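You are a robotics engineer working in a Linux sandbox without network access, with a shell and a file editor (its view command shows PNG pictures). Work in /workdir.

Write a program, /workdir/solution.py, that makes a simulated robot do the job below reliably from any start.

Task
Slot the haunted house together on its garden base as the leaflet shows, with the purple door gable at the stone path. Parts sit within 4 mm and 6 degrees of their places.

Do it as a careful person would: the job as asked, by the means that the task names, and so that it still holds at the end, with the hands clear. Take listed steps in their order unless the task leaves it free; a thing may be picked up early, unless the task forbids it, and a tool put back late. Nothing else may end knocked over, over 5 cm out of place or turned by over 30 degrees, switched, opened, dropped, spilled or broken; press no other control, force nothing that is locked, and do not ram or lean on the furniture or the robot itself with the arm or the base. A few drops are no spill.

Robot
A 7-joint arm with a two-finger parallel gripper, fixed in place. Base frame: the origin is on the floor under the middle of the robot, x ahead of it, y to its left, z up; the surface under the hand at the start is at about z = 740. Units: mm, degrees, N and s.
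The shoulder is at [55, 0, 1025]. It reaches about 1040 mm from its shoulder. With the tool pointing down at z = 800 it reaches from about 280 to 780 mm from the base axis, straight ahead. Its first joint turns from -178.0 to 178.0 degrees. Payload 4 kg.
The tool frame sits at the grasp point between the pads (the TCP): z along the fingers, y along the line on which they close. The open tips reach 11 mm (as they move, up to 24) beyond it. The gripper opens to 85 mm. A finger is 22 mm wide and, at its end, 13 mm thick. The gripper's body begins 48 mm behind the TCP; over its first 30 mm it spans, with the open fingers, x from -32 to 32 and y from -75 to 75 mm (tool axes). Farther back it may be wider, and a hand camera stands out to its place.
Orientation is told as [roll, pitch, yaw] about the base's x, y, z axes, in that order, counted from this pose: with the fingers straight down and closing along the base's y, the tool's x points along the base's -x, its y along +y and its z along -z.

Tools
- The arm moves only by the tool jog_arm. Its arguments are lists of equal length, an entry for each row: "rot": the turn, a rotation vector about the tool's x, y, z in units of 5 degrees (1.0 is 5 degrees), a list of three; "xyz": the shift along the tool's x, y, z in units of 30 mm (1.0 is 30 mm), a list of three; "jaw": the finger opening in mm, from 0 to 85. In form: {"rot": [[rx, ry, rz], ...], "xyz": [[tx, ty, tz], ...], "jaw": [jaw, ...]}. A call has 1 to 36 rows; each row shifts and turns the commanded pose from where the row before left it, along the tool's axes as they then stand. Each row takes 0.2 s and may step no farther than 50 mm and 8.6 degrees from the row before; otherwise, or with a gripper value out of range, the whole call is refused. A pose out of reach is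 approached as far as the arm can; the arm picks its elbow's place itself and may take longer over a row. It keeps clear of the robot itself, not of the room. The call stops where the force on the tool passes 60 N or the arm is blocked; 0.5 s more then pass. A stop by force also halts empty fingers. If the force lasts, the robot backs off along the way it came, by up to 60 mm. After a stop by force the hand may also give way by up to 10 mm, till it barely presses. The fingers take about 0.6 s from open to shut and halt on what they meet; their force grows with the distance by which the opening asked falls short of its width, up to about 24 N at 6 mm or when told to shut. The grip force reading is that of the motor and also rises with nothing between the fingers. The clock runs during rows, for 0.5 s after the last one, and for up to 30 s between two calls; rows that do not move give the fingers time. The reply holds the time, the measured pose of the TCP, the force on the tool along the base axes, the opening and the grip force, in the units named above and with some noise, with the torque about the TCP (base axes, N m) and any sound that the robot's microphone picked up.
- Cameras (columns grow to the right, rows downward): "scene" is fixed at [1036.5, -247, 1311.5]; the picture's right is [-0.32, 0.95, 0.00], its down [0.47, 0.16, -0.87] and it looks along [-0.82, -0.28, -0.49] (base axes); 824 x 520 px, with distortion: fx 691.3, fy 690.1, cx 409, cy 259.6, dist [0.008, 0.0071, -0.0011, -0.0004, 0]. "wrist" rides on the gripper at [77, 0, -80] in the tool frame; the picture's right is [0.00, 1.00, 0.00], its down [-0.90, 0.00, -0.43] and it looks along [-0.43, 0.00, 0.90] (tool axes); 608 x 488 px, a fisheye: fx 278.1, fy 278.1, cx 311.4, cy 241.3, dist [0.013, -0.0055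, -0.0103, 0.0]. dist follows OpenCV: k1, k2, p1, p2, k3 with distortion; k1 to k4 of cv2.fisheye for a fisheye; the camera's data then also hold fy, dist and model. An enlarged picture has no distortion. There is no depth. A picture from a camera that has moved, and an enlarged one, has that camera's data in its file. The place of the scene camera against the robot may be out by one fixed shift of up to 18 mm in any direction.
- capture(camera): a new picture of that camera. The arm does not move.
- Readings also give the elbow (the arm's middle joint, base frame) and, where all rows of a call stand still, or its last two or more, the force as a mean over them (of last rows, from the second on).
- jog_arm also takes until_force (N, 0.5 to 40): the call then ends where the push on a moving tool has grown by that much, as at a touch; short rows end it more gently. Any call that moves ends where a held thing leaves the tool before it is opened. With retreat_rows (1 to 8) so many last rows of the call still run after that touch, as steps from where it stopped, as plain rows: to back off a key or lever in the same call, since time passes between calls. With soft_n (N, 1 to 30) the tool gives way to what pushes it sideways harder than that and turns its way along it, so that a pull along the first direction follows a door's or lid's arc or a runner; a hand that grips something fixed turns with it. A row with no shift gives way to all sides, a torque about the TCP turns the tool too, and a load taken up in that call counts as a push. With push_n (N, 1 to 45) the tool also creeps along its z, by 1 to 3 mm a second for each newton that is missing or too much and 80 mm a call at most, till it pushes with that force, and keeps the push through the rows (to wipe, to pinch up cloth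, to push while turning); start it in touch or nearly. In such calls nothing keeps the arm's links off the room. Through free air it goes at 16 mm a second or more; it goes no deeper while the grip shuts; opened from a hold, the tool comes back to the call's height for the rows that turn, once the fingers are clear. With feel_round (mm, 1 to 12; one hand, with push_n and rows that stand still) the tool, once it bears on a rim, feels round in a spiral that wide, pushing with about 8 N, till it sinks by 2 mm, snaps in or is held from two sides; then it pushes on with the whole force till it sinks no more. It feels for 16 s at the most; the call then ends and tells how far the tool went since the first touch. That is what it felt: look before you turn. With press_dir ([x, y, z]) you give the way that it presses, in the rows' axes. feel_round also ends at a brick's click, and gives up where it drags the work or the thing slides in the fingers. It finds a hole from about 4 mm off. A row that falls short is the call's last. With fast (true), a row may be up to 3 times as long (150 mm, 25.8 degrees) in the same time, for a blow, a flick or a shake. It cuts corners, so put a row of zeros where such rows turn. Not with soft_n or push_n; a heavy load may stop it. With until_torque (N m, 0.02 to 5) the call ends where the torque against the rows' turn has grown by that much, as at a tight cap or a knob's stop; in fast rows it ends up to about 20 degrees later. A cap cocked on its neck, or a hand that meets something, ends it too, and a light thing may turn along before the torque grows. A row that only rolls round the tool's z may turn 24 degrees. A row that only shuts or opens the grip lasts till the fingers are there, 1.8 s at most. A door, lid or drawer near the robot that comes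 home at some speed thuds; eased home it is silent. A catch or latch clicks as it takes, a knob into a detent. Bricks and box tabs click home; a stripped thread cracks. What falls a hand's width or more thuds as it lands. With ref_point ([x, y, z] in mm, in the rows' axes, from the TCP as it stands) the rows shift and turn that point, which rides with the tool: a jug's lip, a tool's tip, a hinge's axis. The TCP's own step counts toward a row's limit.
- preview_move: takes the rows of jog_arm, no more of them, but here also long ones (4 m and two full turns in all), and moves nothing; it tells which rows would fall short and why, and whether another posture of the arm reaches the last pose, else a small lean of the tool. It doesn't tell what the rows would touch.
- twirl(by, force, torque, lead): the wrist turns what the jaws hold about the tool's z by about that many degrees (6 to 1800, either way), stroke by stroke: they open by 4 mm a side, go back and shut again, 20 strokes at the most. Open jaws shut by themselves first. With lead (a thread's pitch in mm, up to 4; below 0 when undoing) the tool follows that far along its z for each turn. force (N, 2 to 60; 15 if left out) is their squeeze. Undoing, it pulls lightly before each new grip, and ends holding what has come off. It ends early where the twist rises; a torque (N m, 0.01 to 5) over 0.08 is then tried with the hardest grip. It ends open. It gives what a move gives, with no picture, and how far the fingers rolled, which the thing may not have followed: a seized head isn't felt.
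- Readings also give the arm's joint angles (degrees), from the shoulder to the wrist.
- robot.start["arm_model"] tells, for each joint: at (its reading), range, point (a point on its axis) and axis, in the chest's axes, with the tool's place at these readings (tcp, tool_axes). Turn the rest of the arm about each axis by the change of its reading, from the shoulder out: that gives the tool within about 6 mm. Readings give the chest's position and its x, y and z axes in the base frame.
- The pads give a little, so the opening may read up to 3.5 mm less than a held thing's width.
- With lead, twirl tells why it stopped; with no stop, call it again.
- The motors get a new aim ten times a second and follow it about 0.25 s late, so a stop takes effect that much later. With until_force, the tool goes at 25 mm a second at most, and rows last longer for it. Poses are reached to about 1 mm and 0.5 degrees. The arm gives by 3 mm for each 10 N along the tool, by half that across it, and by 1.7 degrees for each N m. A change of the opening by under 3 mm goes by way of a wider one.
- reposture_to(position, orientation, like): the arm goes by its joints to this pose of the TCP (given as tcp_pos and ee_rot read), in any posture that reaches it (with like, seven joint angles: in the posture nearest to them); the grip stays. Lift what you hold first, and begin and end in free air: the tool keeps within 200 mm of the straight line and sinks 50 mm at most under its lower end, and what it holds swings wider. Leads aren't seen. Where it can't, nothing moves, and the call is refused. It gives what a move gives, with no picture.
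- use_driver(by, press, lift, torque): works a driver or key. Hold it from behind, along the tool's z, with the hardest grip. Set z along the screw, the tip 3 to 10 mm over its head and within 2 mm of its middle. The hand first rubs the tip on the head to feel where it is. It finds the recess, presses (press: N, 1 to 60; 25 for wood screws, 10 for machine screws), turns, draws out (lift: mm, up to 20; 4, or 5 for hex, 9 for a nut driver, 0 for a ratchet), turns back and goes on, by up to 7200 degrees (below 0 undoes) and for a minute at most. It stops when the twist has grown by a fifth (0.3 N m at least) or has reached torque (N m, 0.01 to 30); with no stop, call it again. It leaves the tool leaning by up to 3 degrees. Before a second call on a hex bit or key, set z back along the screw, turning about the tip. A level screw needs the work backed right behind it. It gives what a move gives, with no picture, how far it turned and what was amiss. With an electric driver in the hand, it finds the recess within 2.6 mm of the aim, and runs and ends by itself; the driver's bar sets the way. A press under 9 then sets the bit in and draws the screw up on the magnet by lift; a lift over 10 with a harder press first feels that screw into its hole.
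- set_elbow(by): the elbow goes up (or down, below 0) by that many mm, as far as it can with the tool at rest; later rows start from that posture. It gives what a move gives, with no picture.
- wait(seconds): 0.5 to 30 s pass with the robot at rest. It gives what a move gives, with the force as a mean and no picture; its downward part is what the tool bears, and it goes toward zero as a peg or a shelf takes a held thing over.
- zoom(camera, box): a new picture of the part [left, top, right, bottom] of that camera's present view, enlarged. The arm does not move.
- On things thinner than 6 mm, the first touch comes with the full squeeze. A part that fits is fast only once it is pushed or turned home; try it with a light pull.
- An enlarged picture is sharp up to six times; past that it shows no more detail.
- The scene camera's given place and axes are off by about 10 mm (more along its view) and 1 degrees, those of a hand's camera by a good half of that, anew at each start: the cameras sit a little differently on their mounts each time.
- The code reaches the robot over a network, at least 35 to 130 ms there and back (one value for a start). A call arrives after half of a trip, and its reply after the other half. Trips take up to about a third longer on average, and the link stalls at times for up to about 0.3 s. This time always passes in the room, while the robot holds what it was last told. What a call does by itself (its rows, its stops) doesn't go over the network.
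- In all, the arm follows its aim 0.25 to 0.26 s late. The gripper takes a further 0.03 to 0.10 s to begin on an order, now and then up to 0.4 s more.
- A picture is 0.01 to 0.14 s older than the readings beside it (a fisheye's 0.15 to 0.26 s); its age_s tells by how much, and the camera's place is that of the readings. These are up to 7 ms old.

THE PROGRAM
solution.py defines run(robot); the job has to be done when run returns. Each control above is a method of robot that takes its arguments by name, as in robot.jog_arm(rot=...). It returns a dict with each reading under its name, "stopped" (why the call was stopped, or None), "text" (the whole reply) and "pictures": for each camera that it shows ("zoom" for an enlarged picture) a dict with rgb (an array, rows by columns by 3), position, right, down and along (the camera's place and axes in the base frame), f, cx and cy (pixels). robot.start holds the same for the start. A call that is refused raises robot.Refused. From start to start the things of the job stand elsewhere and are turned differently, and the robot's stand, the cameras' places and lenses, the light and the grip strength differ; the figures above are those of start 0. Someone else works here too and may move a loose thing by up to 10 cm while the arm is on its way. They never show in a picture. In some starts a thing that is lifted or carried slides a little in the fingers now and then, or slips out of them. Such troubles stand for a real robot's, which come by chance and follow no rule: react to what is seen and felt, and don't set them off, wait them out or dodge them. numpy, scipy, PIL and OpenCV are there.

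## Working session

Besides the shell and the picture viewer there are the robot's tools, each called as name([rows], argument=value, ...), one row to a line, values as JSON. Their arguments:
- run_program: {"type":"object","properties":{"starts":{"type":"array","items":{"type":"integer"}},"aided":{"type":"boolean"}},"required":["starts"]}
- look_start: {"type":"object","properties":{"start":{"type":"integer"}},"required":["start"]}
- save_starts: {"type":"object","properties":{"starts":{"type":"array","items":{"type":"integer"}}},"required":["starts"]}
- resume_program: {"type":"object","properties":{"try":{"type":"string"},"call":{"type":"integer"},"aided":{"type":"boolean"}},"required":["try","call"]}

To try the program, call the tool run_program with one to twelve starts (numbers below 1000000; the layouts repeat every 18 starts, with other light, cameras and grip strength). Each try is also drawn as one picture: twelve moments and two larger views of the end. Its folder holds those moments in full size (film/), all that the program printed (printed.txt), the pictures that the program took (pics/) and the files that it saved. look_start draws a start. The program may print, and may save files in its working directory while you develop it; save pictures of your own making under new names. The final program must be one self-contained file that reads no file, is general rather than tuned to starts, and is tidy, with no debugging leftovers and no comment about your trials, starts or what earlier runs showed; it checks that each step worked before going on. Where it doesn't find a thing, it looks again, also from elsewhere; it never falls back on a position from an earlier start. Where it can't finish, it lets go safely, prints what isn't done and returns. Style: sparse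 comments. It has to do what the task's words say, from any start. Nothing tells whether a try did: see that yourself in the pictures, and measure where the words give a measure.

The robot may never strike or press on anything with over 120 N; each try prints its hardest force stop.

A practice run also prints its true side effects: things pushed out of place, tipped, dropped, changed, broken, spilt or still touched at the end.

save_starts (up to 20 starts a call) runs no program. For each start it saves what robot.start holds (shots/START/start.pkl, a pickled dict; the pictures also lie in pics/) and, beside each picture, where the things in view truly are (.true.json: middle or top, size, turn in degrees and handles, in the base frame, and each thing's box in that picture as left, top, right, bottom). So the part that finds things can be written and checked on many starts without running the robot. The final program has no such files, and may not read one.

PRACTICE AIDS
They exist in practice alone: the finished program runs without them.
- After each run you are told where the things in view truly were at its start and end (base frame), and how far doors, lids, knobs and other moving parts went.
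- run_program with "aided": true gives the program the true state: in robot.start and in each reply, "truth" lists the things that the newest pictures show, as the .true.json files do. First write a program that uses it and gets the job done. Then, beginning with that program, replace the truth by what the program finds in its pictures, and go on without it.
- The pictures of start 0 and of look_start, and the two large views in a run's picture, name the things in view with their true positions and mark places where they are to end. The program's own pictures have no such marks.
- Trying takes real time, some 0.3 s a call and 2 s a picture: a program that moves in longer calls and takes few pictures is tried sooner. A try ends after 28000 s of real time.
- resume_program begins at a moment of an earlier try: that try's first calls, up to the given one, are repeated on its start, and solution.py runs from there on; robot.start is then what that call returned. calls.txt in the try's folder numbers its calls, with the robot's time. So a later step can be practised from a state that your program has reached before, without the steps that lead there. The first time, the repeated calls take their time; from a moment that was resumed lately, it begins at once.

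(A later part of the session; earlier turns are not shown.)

```bash
cd /workdir; cat dev/job.py
```

```text
# ---------------------------------------------------------------- grasps and places

Grasp = namedtuple('Grasp', 'tool width opening way')
Place = namedtuple('Place', 'stand local depth stage')
FACES, EDGES, SCOOP = range(3)
SEATED, RACKED, LOOSE = range(3)

STEPS = ['window gable', 'door gable', 'side', 'side', 'roof', 'ghost', 'tree']
RACKS = [[('window gable', 75, 0), ('tree', 0, 0), ('side', -75, -12)],
         [('door gable', 75, 0), ('side', 0, -12), ('ghost', -75, 0)]]
HOUSE = flat(-28, 18, 0)
SEATS = {**{kind: [flat(x, y, 0)] for kind, (x, y, _) in SLOTS.items()},
         'roof': [HOUSE @ flat(0, 0, 55.9, yaw) for yaw in (0, 180)],
         'side': [HOUSE @ flat(x, 0, 0, yaw) for x in (-42, 42) for yaw in (90, -90)]}
SEAT_DEPTH = {'side': 80, 'roof': 8}
SLOT_DEPTH = 11.5
# Where the fingertips may reach to on a part's faces, and the point of the tool's z about which it leans.
GABLE_TIPS = [(0, 69, 6), (0, 107, 20), (22, 78, 25), (-22, 78, 25)]
TIPS = {'window gable': GABLE_TIPS, 'door gable': GABLE_TIPS, 'side': [(0, 41, 9), (0, 57, 20), (30, 50, 25), (-30, 50, 25)],
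        'roof': [(0, 69, 0)], 'ghost': [(0, 18, 6), (0, 41, 20)], 'tree': [(0, 37, 6), (0, 74, 20)]}
# Where a plate has edges for both pads: the middle, the way across, the width, and a shift for leaning fingers.
GABLE_SPANS = [(53.5, 35.4, 0, 70.9, -6.5), (-53.5, 35.4, 0, 70.9, 6.5), (0, -13.5, 90, 40, 7), (0, 83.2, 90, 79.4, -6.5)]
SPANS = {'window gable': GABLE_SPANS, 'door gable': GABLE_SPANS,
         'side': [(x, 35, 0, 70, -x / 10) for x in (0, 22, -22, 52, -52)],
         'ghost': [(0, 22, 0, 66.9, 0), (0, 8, 90, 34, -6), (0, 47, 90, 29.5, -6), (0, -13.5, 90, 22, 7)],
         'tree': [(0, 25, 90, 13.5, 0), (0, -13.5, 90, 22, 7)]}
SCOOP_SLOPE, SCOOP_RUN, OVERHANG, DRAG = 40, 4, 21, 35
FREE_SPOTS = {'base': [(0, 15), (30, -10), (60, -10), (85, -10), (10, -55), (-60, -55), (60, 62)],
              'rack': [(x, y) for x in (-35, 0, 35) for y in (-50, -37, 37, 50)]}


def grasps(part, way):
    """The holds of one sort: on the faces or the chimney, across the edges of a lying plate, or under its top end."""
    if way == FACES:
        width, most = 20 if part.kind == 'roof' else 4, 56 if part.fallen else 32
        return [Grasp(flat(x, 0, z + 25, yaw) @ DOWN @ pose((0, 0, pivot), (0, lean, 0)) @ pose((0, 0, -pivot)),
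                      width, width + (20 if part.stage == LOOSE else 28), way)
                for x, z, pivot in TIPS[part.kind][:None if part.stage == LOOSE else 1]
                for yaw in range(0, 360, 90 if part.kind == 'roof' else 180) for lean in range(-most, most + 1, 4)]
    if way == EDGES:
        holds = []
        for lean, (x, z, across, width, shift), face, yaw in product((0, 28, -28), SPANS.get(part.kind, []), (0, 180), (0, 180)):
            side, opening = np.sign(lean), min(width + 11, 85)
            spot = flat(x, 0, z) @ UPRIGHT @ flat(0, 0, 0, across) @ pose((shift * abs(side), 0, 0), (face, 0, 0))
            holds.append(Grasp(spot @ flat(0, 0, 0, yaw) @ pose((-3.5 * side, 0, 2), (0, lean, 0))
                               @ pose((11 * side, 0, -tip_of(opening))), width, opening, way))
        return holds
    return [Grasp(flat(0, 0, part.corners[:, 2].max() - depth + 25, yaw) @ DOWN, 4, 22, way)
            for depth in (20, 14, 9.5) for yaw in (0, 180) if part.kind != 'roof']


def fingertips(frame, step):
    """Poses of the shut hand with its tips on the origin of a level frame."""
    return [frame @ flat(0, 0, 0, yaw) @ DOWN @ pose(turn=(0, lean, 0)) @ pose((0, 0, -tip_of(0)))
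            for yaw in range(0, 360, step) for lean in (-24, -12, 0, 12, 24)]


def propped(part, T, share=1.0):
    """A lying plate's pose when it has been tipped about its foot, by this share of the way to the scoop's slope."""
    up = np.sign(T[2, 1])
    foot = np.array([0, -2 * up, part.corners[:, 2].min()])
    angle = share * (SCOOP_SLOPE - np.degrees(np.arcsin(T[2, 2])))
    return T @ pose(foot, (-up * angle, 0, 0)) @ pose(-foot)


def scooping(part, T, grasp, share):
    """The tool's pose, at its final slope, with the end of the lying plate between the pads."""
    end, final = (0, -2 * np.sign(T[2, 1]), part.corners[:, 2].max()), propped(part, T)
    return pose(carry(propped(part, T, share), end) - carry(final, end)) @ final @ grasp.tool


def way_in(part, T, grasp):
    """Where the open hand comes down on a part at T."""
    if grasp.way != SCOOP:
        return T @ grasp.tool
    under = propped(part, T)[:3, 1] * np.sign(T[2, 1]) * (grasp.opening - grasp.width) / 2
    return pose(under + SCOOP_RUN * T[:3, 2]) @ scooping(part, T, grasp, 0)


def shortfall(part, place):
    """How far a part's lowest point is from where a place would have it, in the stand's axes."""
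    foot = foot_of(part, place)
    return carry(inv(place.stand.T) @ part.T, foot) - carry(place.local, foot)


def foot_of(part, place):
    heights = carry(place.local, part.corners)[:, 2]
    return part.corners[heights < heights.min() + 1].mean(0)


class Part(Thing):
    def __init__(self, kind, local, rack=None):
        super().__init__(kind, local, rack)
        self.rack, self.slot, self.stage, self.fallen, self.misses = rack, local, RACKED, False, 0

    def sits_in(self, place, within=3):
        there = carry(place.stand.T @ place.local, self.corners)
        return norm(there - carry(self.T, self.corners)).max() < within


# ---------------------------------------------------------------- the job

LEVEL = [15, 15, 0, 0, 0, 10]
TRACE = []  #DEBUG


class Job:
    def __init__(self, robot):
        self.robot, self.arm, self.wrist = robot, Arm(robot), Camera()
        self.whole = View(robot.start['pictures']['wrist'], self.wrist)
        self.world, self.parts, self.table = [], [], 740.0
        self.base = self.back = self.lost = None
        self.chance = np.random.default_rng(0)
        self.held = self.grasp = self.origin = self.first_hold = None

    # -- looking

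    def picture(self, points=None):
        """A wrist picture: the whole view, or enlarged round these points."""
        blockers = hand_shape(self.arm.T, self.arm.now['opening'])
        if points is None:
            return View(self.robot.capture(camera='wrist')['pictures']['wrist'], self.wrist, blockers)
        size = self.whole.size
        uv = self.whole.project(points, self.arm.T @ self.arm.lens @ self.wrist.mount)
        low, high = np.clip([uv.min(0), uv.max(0)], size / 2 - 190, size / 2 + 190)
        half = max((high - low).max() / 2 + 8, 50)
        middle = np.clip((low + high) / 2, half, size - half)
        box = [int(v) for v in (*(middle - half), *(middle + half))]
        return View(self.robot.zoom(camera='wrist', box=box)['pictures']['zoom'], self.wrist, blockers)

    def close_up(self, thing, margin=10):
        points = np.vstack([carry(t.T, t.corners) for t in family(thing, self.world)])
        return self.picture(np.vstack([points + margin * d for d in np.r_[np.eye(3)[:2], -np.eye(3)[:2]]]))

    def overlook(self, centre, out, aside, twist, lean=0, height=205):
        """Takes the hand to a viewpoint, given along and across the line from the shoulder to centre."""
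        ray = flat(*centre[:2], self.table + THICK, bearing(centre[:2] - self.arm.shoulder[:2]))
        self.arm.travel(self.over(ray @ flat(out, aside, height, twist) @ DOWN @ pose(turn=(0, lean, 0)), REACH - 30))

    def place_by_colour(self, thing, views, centre, radius, turn=180, cell=4.0):
        """Shifts and turns a thing over the table to where its colours match best. Returns the score."""
        hinge, rows = thing.hinge, []
        for member in family(thing, self.world):
            some = patches(member.kind)
            if member is not thing:
                some = some[(some[:, 3] >= 0) & (some[:, 2] > 12)]
            rows.append(np.c_[carry(inv(hinge) @ member.T, some[:, :3]), some[:, 3]])
        found, score = search(views, np.vstack(rows), centre, hinge[2, 3], radius, turn, cell)
        thing.local = found @ inv(hinge) @ thing.T
        return score

    def refine(self, thing, views, spreads):
        for spread in spreads:
            vote(views, thing, self.world, spread)
        return fit(views, thing, self.world, LEVEL, [2, 1.5, 1, 1])

    def find(self, thing, views, centre, radius, turn):
        """Searches the views for a thing that has kept its height and tilt."""
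        before = thing.T
        score, share = self.place_by_colour(thing, views, centre, radius, turn), self.refine(thing, views, (14, 5))
        print(f'find {thing.kind} {score:.2f} {share:.2f}', vector_of(thing.T).round(1))  #DEBUG
        if score < 0.2 or share < 0.45:
            thing.local = before
        return thing.local is not before

    def seek(self, thing, radius, turn):
        """Looks for a thing from several viewpoints round its last known place."""
        centre = thing.T[:3, 3]
        for out, aside in [(-0.4, 0), (-0.3, 0.5), (-0.3, -0.5), (-0.8, 0), (0, 0.9), (0, -0.9)]:
            self.overlook(centre, out * radius, aside * radius, np.clip(self.arm.twist(self.arm.T), -90, 90), height=240)
            if self.find(thing, [self.picture()], centre, radius, turn):
                return
        raise Trouble(f'the {thing.kind} was not found')

    def relocate(self, thing):
        """Measures a thing on the table again. Returns whether it was seen from here, about where it was expected."""
        before = thing.T
        share = self.refine(thing, [self.close_up(thing)], (5,))
        print(f'  relocate {thing.kind} {share:.2f}', vector_of(inv(before) @ thing.T).round(2))  #DEBUG
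        if share > 0.5:
            return True
        thing.local = before
        if not self.find(thing, [self.picture()], before[:2, 3], 140, 84):
            self.seek(thing, 180, 84)
            return False
        return alike(before, thing.T)

    def calibrate(self):
        """Looks at the base from five viewpoints, to measure it and the camera's place on the hand together."""
        arm, base = self.arm, self.base
        centre, wide, close, tools = base.T[:3, 3], [], [], []
        stations = [(-110, 110, 100), (-85, 80, 0, 0, 180), (-40, 0, 0, 22), (-85, -80, 0, 0, 180), (-110, -110, -100)]
        for station in stations[::1 if arm.twist(arm.T) > 0 else -1]:
            self.overlook(centre, *station)
            wide.append(self.picture())
            if not close:
                self.place_by_colour(base, wide, centre, 200)
            close.append(self.close_up(base, 20))
            tools.append(arm.T)
        arm.align(tools, [v.given for v in close])
        self.place_by_colour(base, wide, centre, 200)
        lawn = carry(base.T, [row[:3] for row in patches('base') if row[3] == COLOUR['green']])
        self.wrist.cast = np.median([tint(v.sample(v.project(lawn))) for v in wide], (0, 1)) - TINTS[COLOUR['green'], 0]
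        share = fit(close, base, self.world, [20, 20, 15, 0, 0, 10], [16, 12, 8, 4, 2, 1, 1], with_mount=True)
        print('calib', round(share, 2), vector_of(base.T).round(2), vector_of(self.wrist.mount).round(2), arm.offset.round(2), self.wrist.cast.round(2))  #DEBUG
        if share > 0.72:
            return wide
        self.wrist.mount, self.wrist.cast = np.eye(4), 0
        base.local = flat(*base.T[:2, 3], centre[2], bearing(base.T[:, 0]))
        return None

    def survey(self):
        """Finds the base, both racks with their parts, and the roof."""
        arm, scene = self.arm, View(self.robot.start['pictures']['scene'], Camera())
        base = self.base = Thing('base', flat(0, 0, self.table + THICK))
        self.world.append(base)
        self.place_by_colour(base, [scene], arm.shoulder, 850, cell=8)
        arm.straighten()
        views = self.calibrate()
        for radius in (200, 500, 500):
            if not views:
                centre, views = base.T[:3, 3], []
                for aside in (-0.5, 0, 0.5):
                    self.overlook(centre, -150, aside * radius, 0, height=280)
                    views.append(self.picture())
                self.place_by_colour(base, views, centre, radius)
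                views = self.calibrate()
        if not views:
            raise Trouble('the garden base was not found')
        self.table, centre = base.T[2, 3] - THICK, base.T[:3, 3]
        racks = [Thing('rack', pose(centre)) for _ in RACKS]
        groups = [[rack] + [Part(kind, flat(0, y, z), rack) for kind, y, z in load] for rack, load in zip(racks, RACKS)]
        for group in groups + [[Part('roof', flat(*centre[:2], self.table))]]:
            self.world += group
            if not self.find(group[0], views, centre, 450, 180):
                self.seek(group[0], 450, 180)
        self.parts = [thing for thing in self.world if isinstance(thing, Part)]
        # The racks flank the base and the leaflet stands behind it.
        self.back = flat(*centre[:2], self.table, bearing(racks[0].T[:3, 3] - racks[1].T[:3, 3]))
        if carry(inv(self.back), arm.shoulder)[1] > 0:
            self.back = self.back @ flat(0, 0, 0, 180)

    def circle(self, centre, width):
        """Takes the hand to one viewpoint after another round a spot."""
        near = max(-190, 400 - norm(centre[:2] - self.arm.shoulder[:2]))
        for out, aside, lean in ((100, width, 10), (0, 0, 30), (100, -width, 10), (170, 0, 0)):
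            yield self.overlook(centre, near + out, aside, 0, lean)

    def sightings(self, part, views, centre, radius):
        """The poses at which these views may show a part, the likeliest first."""
        rest = [thing for thing in self.world if thing is not part]
        guesses = hunt(views, part.kind, [t for t in rest if isinstance(t, Part)], self.relief(part), centre, radius)
        guesses += [(guesses[0][0], place.stand.T @ place.local) for place in self.places(part)]
        fits = []
        for score, part.local in guesses:
            share = fit(views, part, rest + [part], [8, 8, 8, 12, 12, 12], [6, 4, 3, 2, 1.5, 1])
            fits += [(share + score, part.local)] * int(share > 0.3)
            TRACE.append((share, score, part.local))  #DEBUG
        print(f'hunt {part.kind}', ' '.join(f'{a:.2f}+{b:.2f}' for a, b, _ in TRACE[-len(guesses):]))  #DEBUG
        return [T for _, T in sorted(fits, key=lambda f: -f[0])]

    def locate(self, part):
        """Finds a part that was dropped or is not as it was left, and notes how it stands or lies."""
        centre = np.r_[part.hinge[:2, 3], self.table - 2]
        for radius in (150, 240, 400):
            views = [self.picture() for _ in self.circle(centre, 0.9 * radius)]
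            for stand in self.world:
                before = stand.local
                if not isinstance(stand, Part) and self.refine(stand, views, (14, 5)) < 0.5:
                    stand.local = before
            for part.local in self.sightings(part, views, centre, radius)[:2]:
                self.world.append(part)
                if self.inspect(part):
                    self.lost = None
< truncated lines 275-441 >
...e
            arm.travel(self.over(lifted(stand.T @ local, rise)))
        goal = arm.drawn_in(lifted(stand.T @ local, rise), REACH)
        if arm.aim[2, 3] - goal[2, 3] < 8:
            return True
        if arm.creep(goal, 5):
            arm.move(raised(arm.aim, 15), 8)
        return self.relocate(stand)

    def draw_near(self, stand, T):
        """If the tool pose T on a stand is out of reach, slides the stand closer under the fingertips."""
        arm = self.arm
        if arm.stretch(T) <= REACH or stand.kind not in FREE_SPOTS:
            return False
        shift = arm.drawn_in(T, REACH - 6)[:3, 3] - T[:3, 3]
        spots = [spot for x, y in FREE_SPOTS[stand.kind] for spot in fingertips(flat(x, y, 0), 90)]
        spots.sort(key=lambda s: self.strain(raised(stand.T @ s, 30)) + 0.3 * norm(s[:2, 3]))
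        relief = self.relief(stand)
        spot = next((s for s in spots if self.room_for(stand.T @ s, 20, relief)), None)
        if spot is None or arm.stretch(stand.T @ spot) > REACH:
            raise Trouble(f'the {stand.kind} is out of reach')
        print('slide', stand.kind, shift.round(1), vector_of(spot @ inv(DOWN)).round())  #DEBUG
        arm.jaw = 0
        if self.approach(stand, spot, 70):
            if arm.creep(raised(stand.T @ spot, -5), 3, 4) and arm.T[2, 3] < (stand.T @ spot)[2, 3] + 6:
                goal = pose(shift * (1 + 3 / norm(shift))) @ arm.aim
                arm.jog([arm.aim] * 4 + arm.path(arm.aim, goal, max(2, norm(shift) / 30), eased=False), push_n=6)
                stand.local = pose(shift) @ stand.local
            arm.move(raised(arm.aim, 15), 8)
            arm.travel(self.over(arm.aim))
            self.relocate(stand)
        return True

    def headroom(self, part, T):
        """How far the tool has to rise from T for the fingertips to be well clear of a part."""
        return carry(inv(upward(T)) @ part.T, part.corners)[:, 2].max() + 36

    def reach_for(self, kind):
        """Plans a move and brings the open hand over the part."""
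        for _ in range(10):
            part, grasp, place = self.plan(kind)
            if not grasp:
                return part, None, None
            stand, take = part.parent or part, way_in(part, part.T, grasp)
            if (self.draw_near(place.stand, raised(place.stand.T @ place.local @ grasp.tool, place.depth + 12))
                    or self.draw_near(stand, raised(take, 20))):
                continue
            self.arm.jaw = grasp.opening
            if self.approach(stand, inv(stand.T) @ take, self.headroom(part, take)):
                return part, grasp, place
        raise Trouble(f'the {kind} could not be approached')

    def drag(self, part):
        """Slides a part that the hand has no room to take, under the fingertips."""
        arm, options = self.arm, list(self.drags(part)) if part.stage == LOOSE and part.misses < 8 else []
        if not options:
            raise Stuck(f'there is no room for the hand at the {part.kind}')
        _, T, shift = min(options, key=lambda option: option[0])
        print('drag', part.kind, len(options), round(_), shift.round(), vector_of(inv(part.hinge) @ T @ pose((0, 0, 25)) @ inv(DOWN)).round())  #DEBUG
        part.misses, arm.jaw = part.misses + 1, 0
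        arm.travel(self.over(lifted(T, 40)))
        if not arm.creep(lifted(T, 25), 4):
            arm.creep(lifted(T, -8), 1.5, 2)
        print('  touch', (arm.T - T)[:3, 3].round(1))  #DEBUG
        self.lose(part)
        if arm.T[2, 3] < T[2, 3] + 20:
            arm.jog([arm.aim] * 3 + arm.path(arm.aim, pose(shift) @ arm.aim, 1.1, eased=False), push_n=6)
            print('  dragged', (arm.T - T)[:3, 3].round(1), arm.now['contact_force'])  #DEBUG
            part.local = pose(shift) @ part.local
        arm.move(lifted(arm.aim, 25), 8)

    def pick(self, part, grasp):
        """Takes a part with the open hand that is over it, and lifts it a little."""
        arm, goal = self.arm, way_in(part, part.T, grasp)
        above = lifted(goal, 0 if grasp.way == FACES else 7)
        blocked = arm.creep(above, 6)
        if not blocked:
            arm.settle(above, within=0.8, tries=5)
            if grasp.way != FACES and arm.creep(lifted(arm.aim, -9), 2, 1):
                blocked = (inv(goal) @ arm.T)[2, 3] < -2.5
                arm.aim = lifted(arm.aim, max(tip_of(grasp.width) - tip_of(grasp.opening) - 1, 0))
        print('  at grip', blocked, vector_of(inv(goal) @ arm.T).round(2), arm.now['contact_force'])  #DEBUG
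        if not blocked and grasp.way == SCOOP:
            arm.follow([pose(-(SCOOP_RUN + 2) * part.T[:3, 2]) @ raised(goal, (arm.T - goal)[2, 3] + 0.5)])
            arm.grip(0)
            print('  pinch', arm.now['opening'], arm.now['gripper_force'], arm.now['contact_force'])  #DEBUG
            hook(self, part)  #DEBUG
            shift = pose(arm.aim[:3, 3] - scooping(part, part.T, grasp, 0.1)[:3, 3])
            arm.jog([shift @ scooping(part, part.T, grasp, share) for share in np.r_[0.15:1.05:12j]])
            part.local = arm.aim @ inv(grasp.tool)
        if blocked or abs(arm.grip(0) - grasp.width) > 0.1 * grasp.width + 1.5:
            part.misses += 1
            self.lose(part)
            raise Trouble(f'the grip missed the {part.kind}')
        print('  grip', arm.now['opening'], arm.now['gripper_force'], arm.now['contact_force'])  #DEBUG
        self.held, self.grasp = part, grasp
        self.origin = Place(part.parent, part.local, SLOT_DEPTH, part.stage)
        part.put(part.T, arm)
        self.square_in_pads()
        self.first_hold = part.local
        self.measure_hold(moved=grasp.way == SCOOP)
        self.first_hold = part.local
        arm.creep(lifted(arm.aim, 17), 8, 4)
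        self.measure_hold()
        if self.origin.stand and norm(carry(part.local @ inv(self.first_hold), (0, 0, 0))) > 8:
            raise Trouble(f'the {part.kind} slid in the fingers')

    def square_in_pads(self):
        """Puts the held part in the nearest pose that the flat pads allow."""
        hold = self.held.local
        k = np.argmax(abs(hold[1, :3]))
        square = np.cross(hold[:3, k] * np.sign(hold[1, k]), (0, 1, 0))
        centre = carry(hold, self.grasp.tool[:3, 3])
        self.held.local = pose(centre * (1, 0, 1), np.degrees(square)) @ pose(-centre) @ hold

    def check_grip(self):
        if abs(self.arm.now['opening'] - self.grasp.width) > 0.15 * self.grasp.width + 1.5:
            raise Trouble(f'the {self.held.kind} slipped')

    def measure_hold(self, moved=True):
        """Measures where the part is in the fingers, allowing for a slide since it was gripped."""
        self.check_grip()
        arm, part, before = self.arm, self.held, self.held.T
        seen = carry(before, part.corners[(carry(part.local, part.corners)[:, 0] > 5) | (self.grasp.way == EDGES)])
        view, holds = self.picture(np.vstack([seen, seen - (0, 0, 15)])), [part.local]
        if self.grasp.way == EDGES:
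            hinge, slack, reaches = arm.T @ pose((0, 0, tip_of(self.grasp.width))), [2, 0.5, 1, 2, 4, 3], [4, 2, 1, 0.7]
        else:
            hinge, reaches = upward(arm.T), [1.8, 1, 0.6, 0.5]
            slack = [3] * 6 if part.kind == 'roof' else [0.3, 0.3, 3, 0.3, 0.3, 0.3] if moved else [1, 0.3, 0.2, 0.3, 0.3, 0.3]
            if moved:
                bite = 25 - carry(self.first_hold, part.corners)[:, 2].min()
                holds = [inv(arm.T) @ lifted(arm.T, -slide) @ self.first_hold for slide in np.arange(-8, bite, 4)]
        fits = [(0.35, part.local)]
        for doubt, slack, reaches in ((0, slack, reaches), (0.1, np.maximum(slack, [4, 0, 4, 0, 6, 0]), [4, 2, 1, 0.6])):
            for part.local in holds:
                share = fit([view], part, self.world, slack, reaches, hinge)
                fits.append((share - doubt - 0.004 * norm(carry(part.T, part.middle) - carry(before, part.middle)), part.local))
            share, part.local = max(fits, key=lambda f: f[0])
            if share > 0.6:
                break
        print(f'  hold {share:.2f}', np.round([f[0] for f in fits], 2), vector_of(inv(hinge) @ part.T @ inv(before) @ hinge).round(2))  #DEBUG
        hook(self, part)  #DEBUG

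    def insert(self, place):
        """Lowers the held part into a place until it is both felt and seen to be at the bottom."""
        arm, part, stand = self.arm, self.held, place.stand
        nudges, near, doubt = [0, 0, 0.8, -0.8, 1.5, -1.5], False, 0
        for _ in range(10):
            self.check_grip()
            near = self.relocate(stand) if near else self.approach(stand, place.local @ inv(part.local), place.depth + 12)
            if not near:
                continue
            self.measure_hold()
            goal = stand.T @ place.local @ pose((0, nudges.pop(0), 0)) @ inv(part.local)
            entry = raised(goal, place.depth + 3)
            if arm.stretch(entry) > REACH + 4:
                raise Trouble(f'the place of the {part.kind} is out of reach')
            if not arm.creep(entry, 4):
                arm.settle(entry, carry(part.local, foot_of(part, place)))
            print('  entry', shortfall(part, place).round(2), turn_of(inv(stand.T @ place.local) @ part.T).round(2))  #DEBUG
            bottom = raised(arm.aim, goal[2, 3] - arm.T[2, 3])
            touched = place.depth > 30 and arm.creep(raised(bottom, 12), 4, 3) or arm.creep(raised(bottom, -7), 4, 1.5)
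            print('  down', touched, shortfall(part, place).round(2), arm.now['contact_force'])  #DEBUG
            if touched:
                near = self.relocate(stand)
                self.measure_hold()
                miss = shortfall(part, place)
                print('  seated', near, miss.round(2))  #DEBUG
                # The depth of the hold is seen least well, so a shortfall that repeats is put down to that.
                if near and norm(miss[:2]) < 3 + doubt / 2 and -7 < miss[2] < 5.5 + doubt:
                    return
                doubt = 3 if miss[2] < 8.5 else 0
            arm.move(raised(arm.aim, max(place.depth + 10 - shortfall(part, place)[2], 3)), 8)
            if not nudges:
                break
        raise Trouble(f'the {part.kind} would not go in')

    def release(self):
        arm, part = self.arm, self.held
        part.put(part.T, None)
        self.held = None
        arm.grip(min(self.grasp.opening, arm.now['opening'] + 20))
        arm.move(arm.drawn_in(lifted(arm.aim, max(self.headroom(part, arm.aim) + 4, 10)), REACH), 15)

    def leave_in(self, place):
        """Lets go of the part and checks that it stays."""
        arm, part = self.arm, self.held
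        self.release()
        part.parent, part.local, part.stage = place.stand, place.local, place.stage
        across = part.T[:3, 1] * np.sign(part.T[:3, 1] @ (arm.shoulder - part.T[:3, 3]))
        upright = flat(*part.hinge[:3, 3], bearing(arm.aim[:, 1]) + 90) @ DOWN
        arm.travel(self.over(pose(60 * across) @ (upright if tilt_of(arm.aim) > 33 else arm.aim)))
        self.relocate(place.stand)
        share = fit([self.close_up(part)], part, self.world, [1, 1, 1, 1.5, 1.5, 1], [3, 1.5, 1, 1])
        print(f'  check {share:.2f}', vector_of(inv(place.local) @ part.local).round(2))  #DEBUG
        if share > 0.45 and part.sits_in(place):
            part.local = place.local
        else:
            self.lose(part)

    def lay(self, place):
        """Carries a plate that is held by its edges low over the table, and lays it down."""
        arm, part = self.arm, self.held
        goal = place.stand.T @ place.local @ inv(part.local)
        height = self.arch(arm.aim, goal, part, part.local, self.grasp.opening, self.relief(part))
        corners = [arm.aim, raised(arm.aim, height), raised(goal, height)]
        arm.follow([arm.drawn_in(T, REACH) for a, b in zip(corners, corners[1:]) for T in arm.path(a, b, 25)])
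        arm.creep(raised(goal, 8), 4)
        arm.creep(raised(goal, -5), 2, 1.5)
        print('  laid', height, shortfall(part, place).round(2), arm.now['opening'])  #DEBUG
        self.release()
        if not self.inspect(part):
            self.lose(part)

    def lose(self, part):
        part.put(part.T, None)
        self.world.remove(part)
        self.lost, self.held, part.stage = part, None, LOOSE

    def empty_hand(self):
        """Puts a part that is still held back where it came from, and takes the open hand up."""
        arm, part = self.arm, self.held
        if part and self.origin.stand and arm.now['opening'] > 2:
            try:
                if norm(shortfall(part, self.origin)) > 4:
                    self.insert(self.origin)
                return self.leave_in(self.origin)
            except Trouble as trouble:
                print(f'Setting the {part.kind} down:', trouble)
        if self.held and arm.now['opening'] > 2:
            back = (self.origin.stand.T if self.origin.stand else np.eye(4)) @ self.origin.local @ inv(self.first_hold)
            arm.travel(self.over(back))
            arm.creep(arm.drawn_in(raised(back, -3), REACH), 4, 3)
            self.release()
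            self.lose(part)
        elif self.held:
            self.lose(part)
        if arm.jaw == 0:
            arm.grip(min(arm.now['opening'] + 20, 85))
        arm.travel(self.over(arm.aim))

    def undone(self):
        seated = [part.kind for part in self.parts if part.stage == SEATED]
        return [kind for i, kind in enumerate(STEPS) if STEPS[:i + 1].count(kind) > seated.count(kind)]

    def advance(self):
        """Does the next thing: a part that has gone astray is found and brought back first."""
        if self.held or self.lost:
            self.empty_hand()
        if self.lost:
            return self.locate(self.lost)
        part, grasp, place = self.reach_for(self.undone()[0])
        if not grasp:
            return self.drag(part)
        self.pick(part, grasp)
        if grasp.way == EDGES:
            return self.lay(place)
        self.insert(place)
        self.leave_in(place)

    def assemble(self):
        setbacks = 0
        for _ in range(90):
            if not self.undone() or setbacks > 24:
                return
            try:
                self.advance()
            except Stuck:
                raise
            except Trouble as trouble:
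                print('Setback:', trouble)
                setbacks += 1

    def withdraw(self):
        """Sets down what is held, and takes the hand clear."""
        for _ in range(3):
            try:
                self.empty_hand()
                return self.overlook(self.base.T[:3, 3], -150, 0, 0, height=260)
            except Trouble as trouble:
                print('Setback:', trouble)


def run(robot):
    job = Job(robot)
    try:
        job.survey()
        job.assemble()
    except Trouble as trouble:
        print('Stopped:', trouble)
    job.withdraw()
    print('Not in place: ' + ', '.join(job.undone()) if job.undone() else 'The house is together.')
```

```bash
cd /workdir; sed -n 270,445p dev/job.py
```

```text
                    stand.local = before
            for part.local in self.sightings(part, views, centre, radius)[:2]:
                self.world.append(part)
                if self.inspect(part):
                    self.lost = None
                    return
                self.world.remove(part)
        raise Stuck(f'the {part.kind} was not found again')

    def inspect(self, part):
        """Measures a loose part closely from all sides. Returns whether it is really there."""
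        def match():
            return [fit(views, part, self.world, [s] * 3 + [2 * s] * 3, [s / 1.5, 2, 1, 1]) for s in (6, 3)][-1]

        centre = np.r_[part.hinge[:2, 3], self.table - 2]
        views = [self.close_up(part, 15) for _ in self.circle(centre, 120)]
        share = match()
        if share < 0.6:
            first = share, part.local
            others = [(match(), part.local) for part.local in self.sightings(part, views, centre, 50)[:2]]
            share, part.local = max([first] + others, key=lambda f: f[0])
        print(f'inspect {part.kind} {share:.2f}', vector_of(part.hinge)[:3].round(1), part.T[:3, 1:3].T.round(2).tolist())  #DEBUG
        hook(self, part)  #DEBUG
        if share < 0.5:
            return False
        part.stage, part.fallen = LOOSE, True
        for place in self.places(part):
            if part.sits_in(place):
                part.parent, part.local, part.stage = place.stand, place.local, place.stage
                break
        return True

    # -- planning

    def relief(self, *skip):
        return Relief([thing for thing in self.world if thing not in skip], self.base.T[:3, 3], self.table)

    def room_for(self, T, opening, relief):
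        """Whether the hand can come down to T."""
        return all(relief.gaps(carry(lifted(T, height), hand_points(opening))).min() > 0 for height in (2, 25, 50, 80))

    def strain(self, T):
        """A cost that grows with the tool's tilt, towards the limits of the arm, and towards the leaflet."""
        stretch, twist, tilt = self.arm.stretch(T), abs(self.arm.twist(T)), tilt_of(T)
        _, behind, height = carry(inv(self.back) @ T, (0, 0, -self.arm.hand))
        return (1.5 * max(stretch - REACH + 25, 0) + 10 * max(stretch - REACH, 0) + 50 * (stretch > REACH)
                + 2 * max(330 - stretch, 0) + 0.05 * twist + 2 * max(twist - 140, 0) + 100 * max(twist - 170, 0)
                + 10 * max(self.arm.bend(T) - 110, 0) + 0.5 * tilt + 3 * max(tilt - 50, 0)
                + (tilt > 25) * max(behind - 80 - 0.4 * height, 0))

    def takes(self, part, T, way, relief):
        """The grasps of one sort that suit a part at T, with their costs."""
        if way == SCOOP and (abs(T[2, 0]) > 0.14 or not -0.05 < T[2, 2] < 0.6):
            return
        for k, grasp in enumerate(grasps(part, way)):
            take = way_in(part, T, grasp)
            if tilt_of(take) > 60 or part.stage == LOOSE and self.arm.stretch(take) > REACH:
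                continue
            later = [scooping(part, T, grasp, share) for share in (0.3, 1) if way == SCOOP]
            if all(self.room_for(P, grasp.opening, relief) for P in [take] + later):
                cost = self.strain(lifted(take, 20)) + self.chance.uniform(0, 25 * part.misses)
                if way == SCOOP:
                    cost += 0.1 * norm(carry(inv(self.back) @ take, (0, 0, -100))[:2])
                yield cost + k * (0.05 if way == FACES else 1) * (part.stage == LOOSE), grasp

    def places(self, part):
        """The slots in which a part can stand: its seats that are still free, and its place in the rack."""
        taken = [p.local[:3, 3] for p in self.parts if p.kind == part.kind and p.stage == SEATED and p is not part]
        flips = [flat(0, 0, 0, yaw) for yaw in ((0, 180) if part.fallen else (0,))]
        return ([Place(self.base, seat @ flip, SEAT_DEPTH.get(part.kind, SLOT_DEPTH), SEATED)
                 for seat in SEATS[part.kind] for flip in flips if all(norm(seat[:3, 3] - p) > 20 for p in taken)]
                + [Place(part.rack, part.slot @ flip, SLOT_DEPTH, RACKED) for flip in flips if part.rack])

    def ledges(self, part, relief):
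        """Places where a plate can lie with its top end over an edge and a finger can get under it, with their costs."""
        lying = pose((0, OVERHANG, 2), (-90, 0, 0)) @ flat(0, 0, -part.corners[:, 2].max(), 180 * (part.T[2, 1] < 0)) @ flat(0, 0, 0, 180)
        foot = part.corners[part.corners[:, 2] < part.corners[:, 2].min() + 1]
        for stand in [thing for thing in self.world if thing.kind in FREE_SPOTS]:
            for side in range(4):
                along, out = stand.corners.max(0)[[side % 2, 1 - side % 2]]
                for x in np.linspace(25 - along, along - 25, int(along / 15)):
                    for yaw in (-25, 0, 25):
                        place = Place(stand, flat(0, 0, 0, 90 * side) @ flat(x, out, 0, yaw) @ lying, 0, LOOSE)
                        there = stand.T @ place.local
                        if relief.gaps(carry(there, foot)).max() < 5 and relief.gaps(carry(there, 1.04 * part.skin)).min() > -1:
                            costs = [cost for cost, _ in self.takes(part, there, SCOOP, relief)]
                            if costs:
                                yield min(costs), place

    def arch(self, a, b, part, hold, opening, relief):
        """How far above the line from a to b the hand and its load have to pass."""
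        points = np.vstack([hand_points(opening), carry(hold, part.skin[::3])])
        return 12 - min(relief.gaps(carry(T, points)).min() for T in self.arm.path(a, b, 10, eased=False))

    def moves(self, part):
        """The grasps and places by which a part can be brought on, the easiest first."""
        relief, options = self.relief(part), []
        takes = [take for way in (FACES, SCOOP) for take in self.takes(part, part.T, way, relief)]
        for place in self.places(part):
            for cost, grasp in takes if place.stage < part.stage else []:
                give = place.stand.T @ place.local @ grasp.tool
                if tilt_of(give) < 58 and self.room_for(give, grasp.opening, relief):
                    cost += self.strain(raised(give, place.depth + 12)) + 40 * place.stage
                    if part.kind == 'roof':
                        cost += 2 * tilt_of(give) + 25 * abs(grasp.tool[0, 1])
                    options.append((cost, grasp, place))
        takes = list(self.takes(part, part.T, EDGES, relief)) if part.stage == LOOSE else []
        for later, place in sorted(self.ledges(part, relief), key=lambda ledge: ledge[0])[:60] if takes else []:
            for cost, grasp in takes:
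                take, give = part.T @ grasp.tool, place.stand.T @ place.local @ grasp.tool
                if tilt_of(give) < 35 and self.arm.stretch(give) < REACH and self.room_for(give, grasp.opening, relief):
                    height = self.arch(take, give, part, inv(grasp.tool), grasp.opening, relief)
                    options.append((cost + later + self.strain(give) + 60 + 0.5 * height + 0.1 * norm(give[:3, 3] - take[:3, 3]), grasp, place))
        return sorted(options, key=lambda option: option[0])

    def drags(self, part):
        """Poses of the shut fingers on a loose part and shifts that take it towards open ground, with their costs."""
        relief, skin = self.relief(part), carry(part.T, part.skin)
        middle, downhill, tools = skin.mean(0), part.T[:3, 1] * np.sign(part.T[2, 1]), []
        for point in [middle] + [(middle + end) / 2 for end in skin[[*skin.argmin(0), *skin.argmax(0)]]]:
            spot = skin[(skin[:, 2] - 3 * norm((skin - point)[:, :2])).argmax()]
            for T in fingertips(pose(spot), 30):
                if self.arm.stretch(T) < REACH and self.room_for(T, 0, relief):
                    tools.append((0.3 * self.strain(raised(T, 20)) + 0.5 * norm((spot - middle)[:2]), T))
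        tools.sort(key=lambda tool: tool[0])
        around = np.array([carry(flat(0, 0, 0, yaw), (r, 0, 0)) for yaw in range(0, 360, 5) for r in range(20, 90, 10)])
        for heading in range(0, 360, 15):
            shift = carry(flat(0, 0, 0, heading), (DRAG, 0, 0))
            bumps = np.mean([relief.gaps(skin + share * shift) < -3 for share in (0.3, 0.6, 1)])
            crowd = (middle[2] - skin[:, 2].min() - relief.gaps(middle + shift + around)).clip(0, 40).mean()
            stretch = self.arm.stretch(pose(middle + shift) @ DOWN)
            cost = (1000 * bumps + 10 * crowd - 1.5 * downhill @ shift + max(stretch - REACH + 30, 340 - stretch, 0)
                    + 0.1 * norm(middle + shift - self.base.T[:3, 3]) + self.chance.uniform(0, 10 * part.misses))
            for effort, T in tools if bumps < 0.03 else []:
                if self.arm.stretch(pose(shift) @ T) < REACH and self.room_for(pose(shift) @ T, 0, relief):
                    yield cost + effort, T, shift
                    break

    def plan(self, kind):
        """The part of this kind to handle next, with how to hold it and where to put it, if there is a way."""
        waiting = [p for p in self.parts if p.kind == kind and p.stage != SEATED]
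        waiting, options = [p for p in waiting if p.stage == max(q.stage for q in waiting)], []
        for part in waiting:
            for cost, grasp, place in self.moves(part)[:15]:
                take, give = way_in(part, part.T, grasp), place.stand.T @ place.local @ grasp.tool
                if not part.fallen or self.arm.can_pass([self.over(take), self.arm.drawn_in(take, REACH), self.over(take),
                                                         self.over(give), self.arm.drawn_in(give, REACH)]):
                    options.append((cost, part, grasp, place))
                    print(f'plan {kind} cost {cost:.0f} stage {part.stage}>{place.stage} on {place.stand.kind} way {grasp.way} {grasp.width} at', grasp.tool[::2, 3].round(), 'tilt', round(tilt_of(take)), round(tilt_of(give)), 'stretch', round(self.arm.stretch(take)), round(self.arm.stretch(give)), 'twist', round(self.arm.twist(take)), round(self.arm.twist(give)))  #DEBUG
                    break
        return min(options, key=lambda o: o[0])[1:] if options else (waiting[0], None, None)

    def over(self, T, limit=REACH - 8):
        """T, or the pose above it at which the hand and its load clear everything on the way there."""
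        top = max([self.table + THICK + 122] + [carry(t.T, t.corners)[:, 2].max() for t in self.world if t is not self.held])
        points = np.array([(x, 0, z) for x, z in ((-11, 30), (11, 30), (95, -70))], float)
        if self.held:
            points = np.vstack([points, carry(self.held.local, self.held.corners)])
        hang = max(-(points @ P[2, :3]).min() for P in self.arm.path(self.arm.aim, T, 200, eased=False))
        return self.arm.drawn_in(raised(T, max(0, top + hang + 14 - T[2, 3])), limit)

    # -- handling

    def approach(self, stand, local, rise):
        """Comes down to rise above a tool pose that is given on a stand. False if the stand has been moved."""
        arm, before = self.arm, stand.T
        arm.travel(self.over(lifted(stand.T @ local, rise)))
        if isinstance(stand, Part) and stand.stage == LOOSE:
            return True
        if not self.relocate(stand):
            if not alike(before, stand.T):
                return False
            arm.travel(self.over(lifted(stand.T @ local, rise)))
        goal = arm.drawn_in(lifted(stand.T @ local, rise), REACH)
        if arm.aim[2, 3] - goal[2, 3] < 8:
            return True
```

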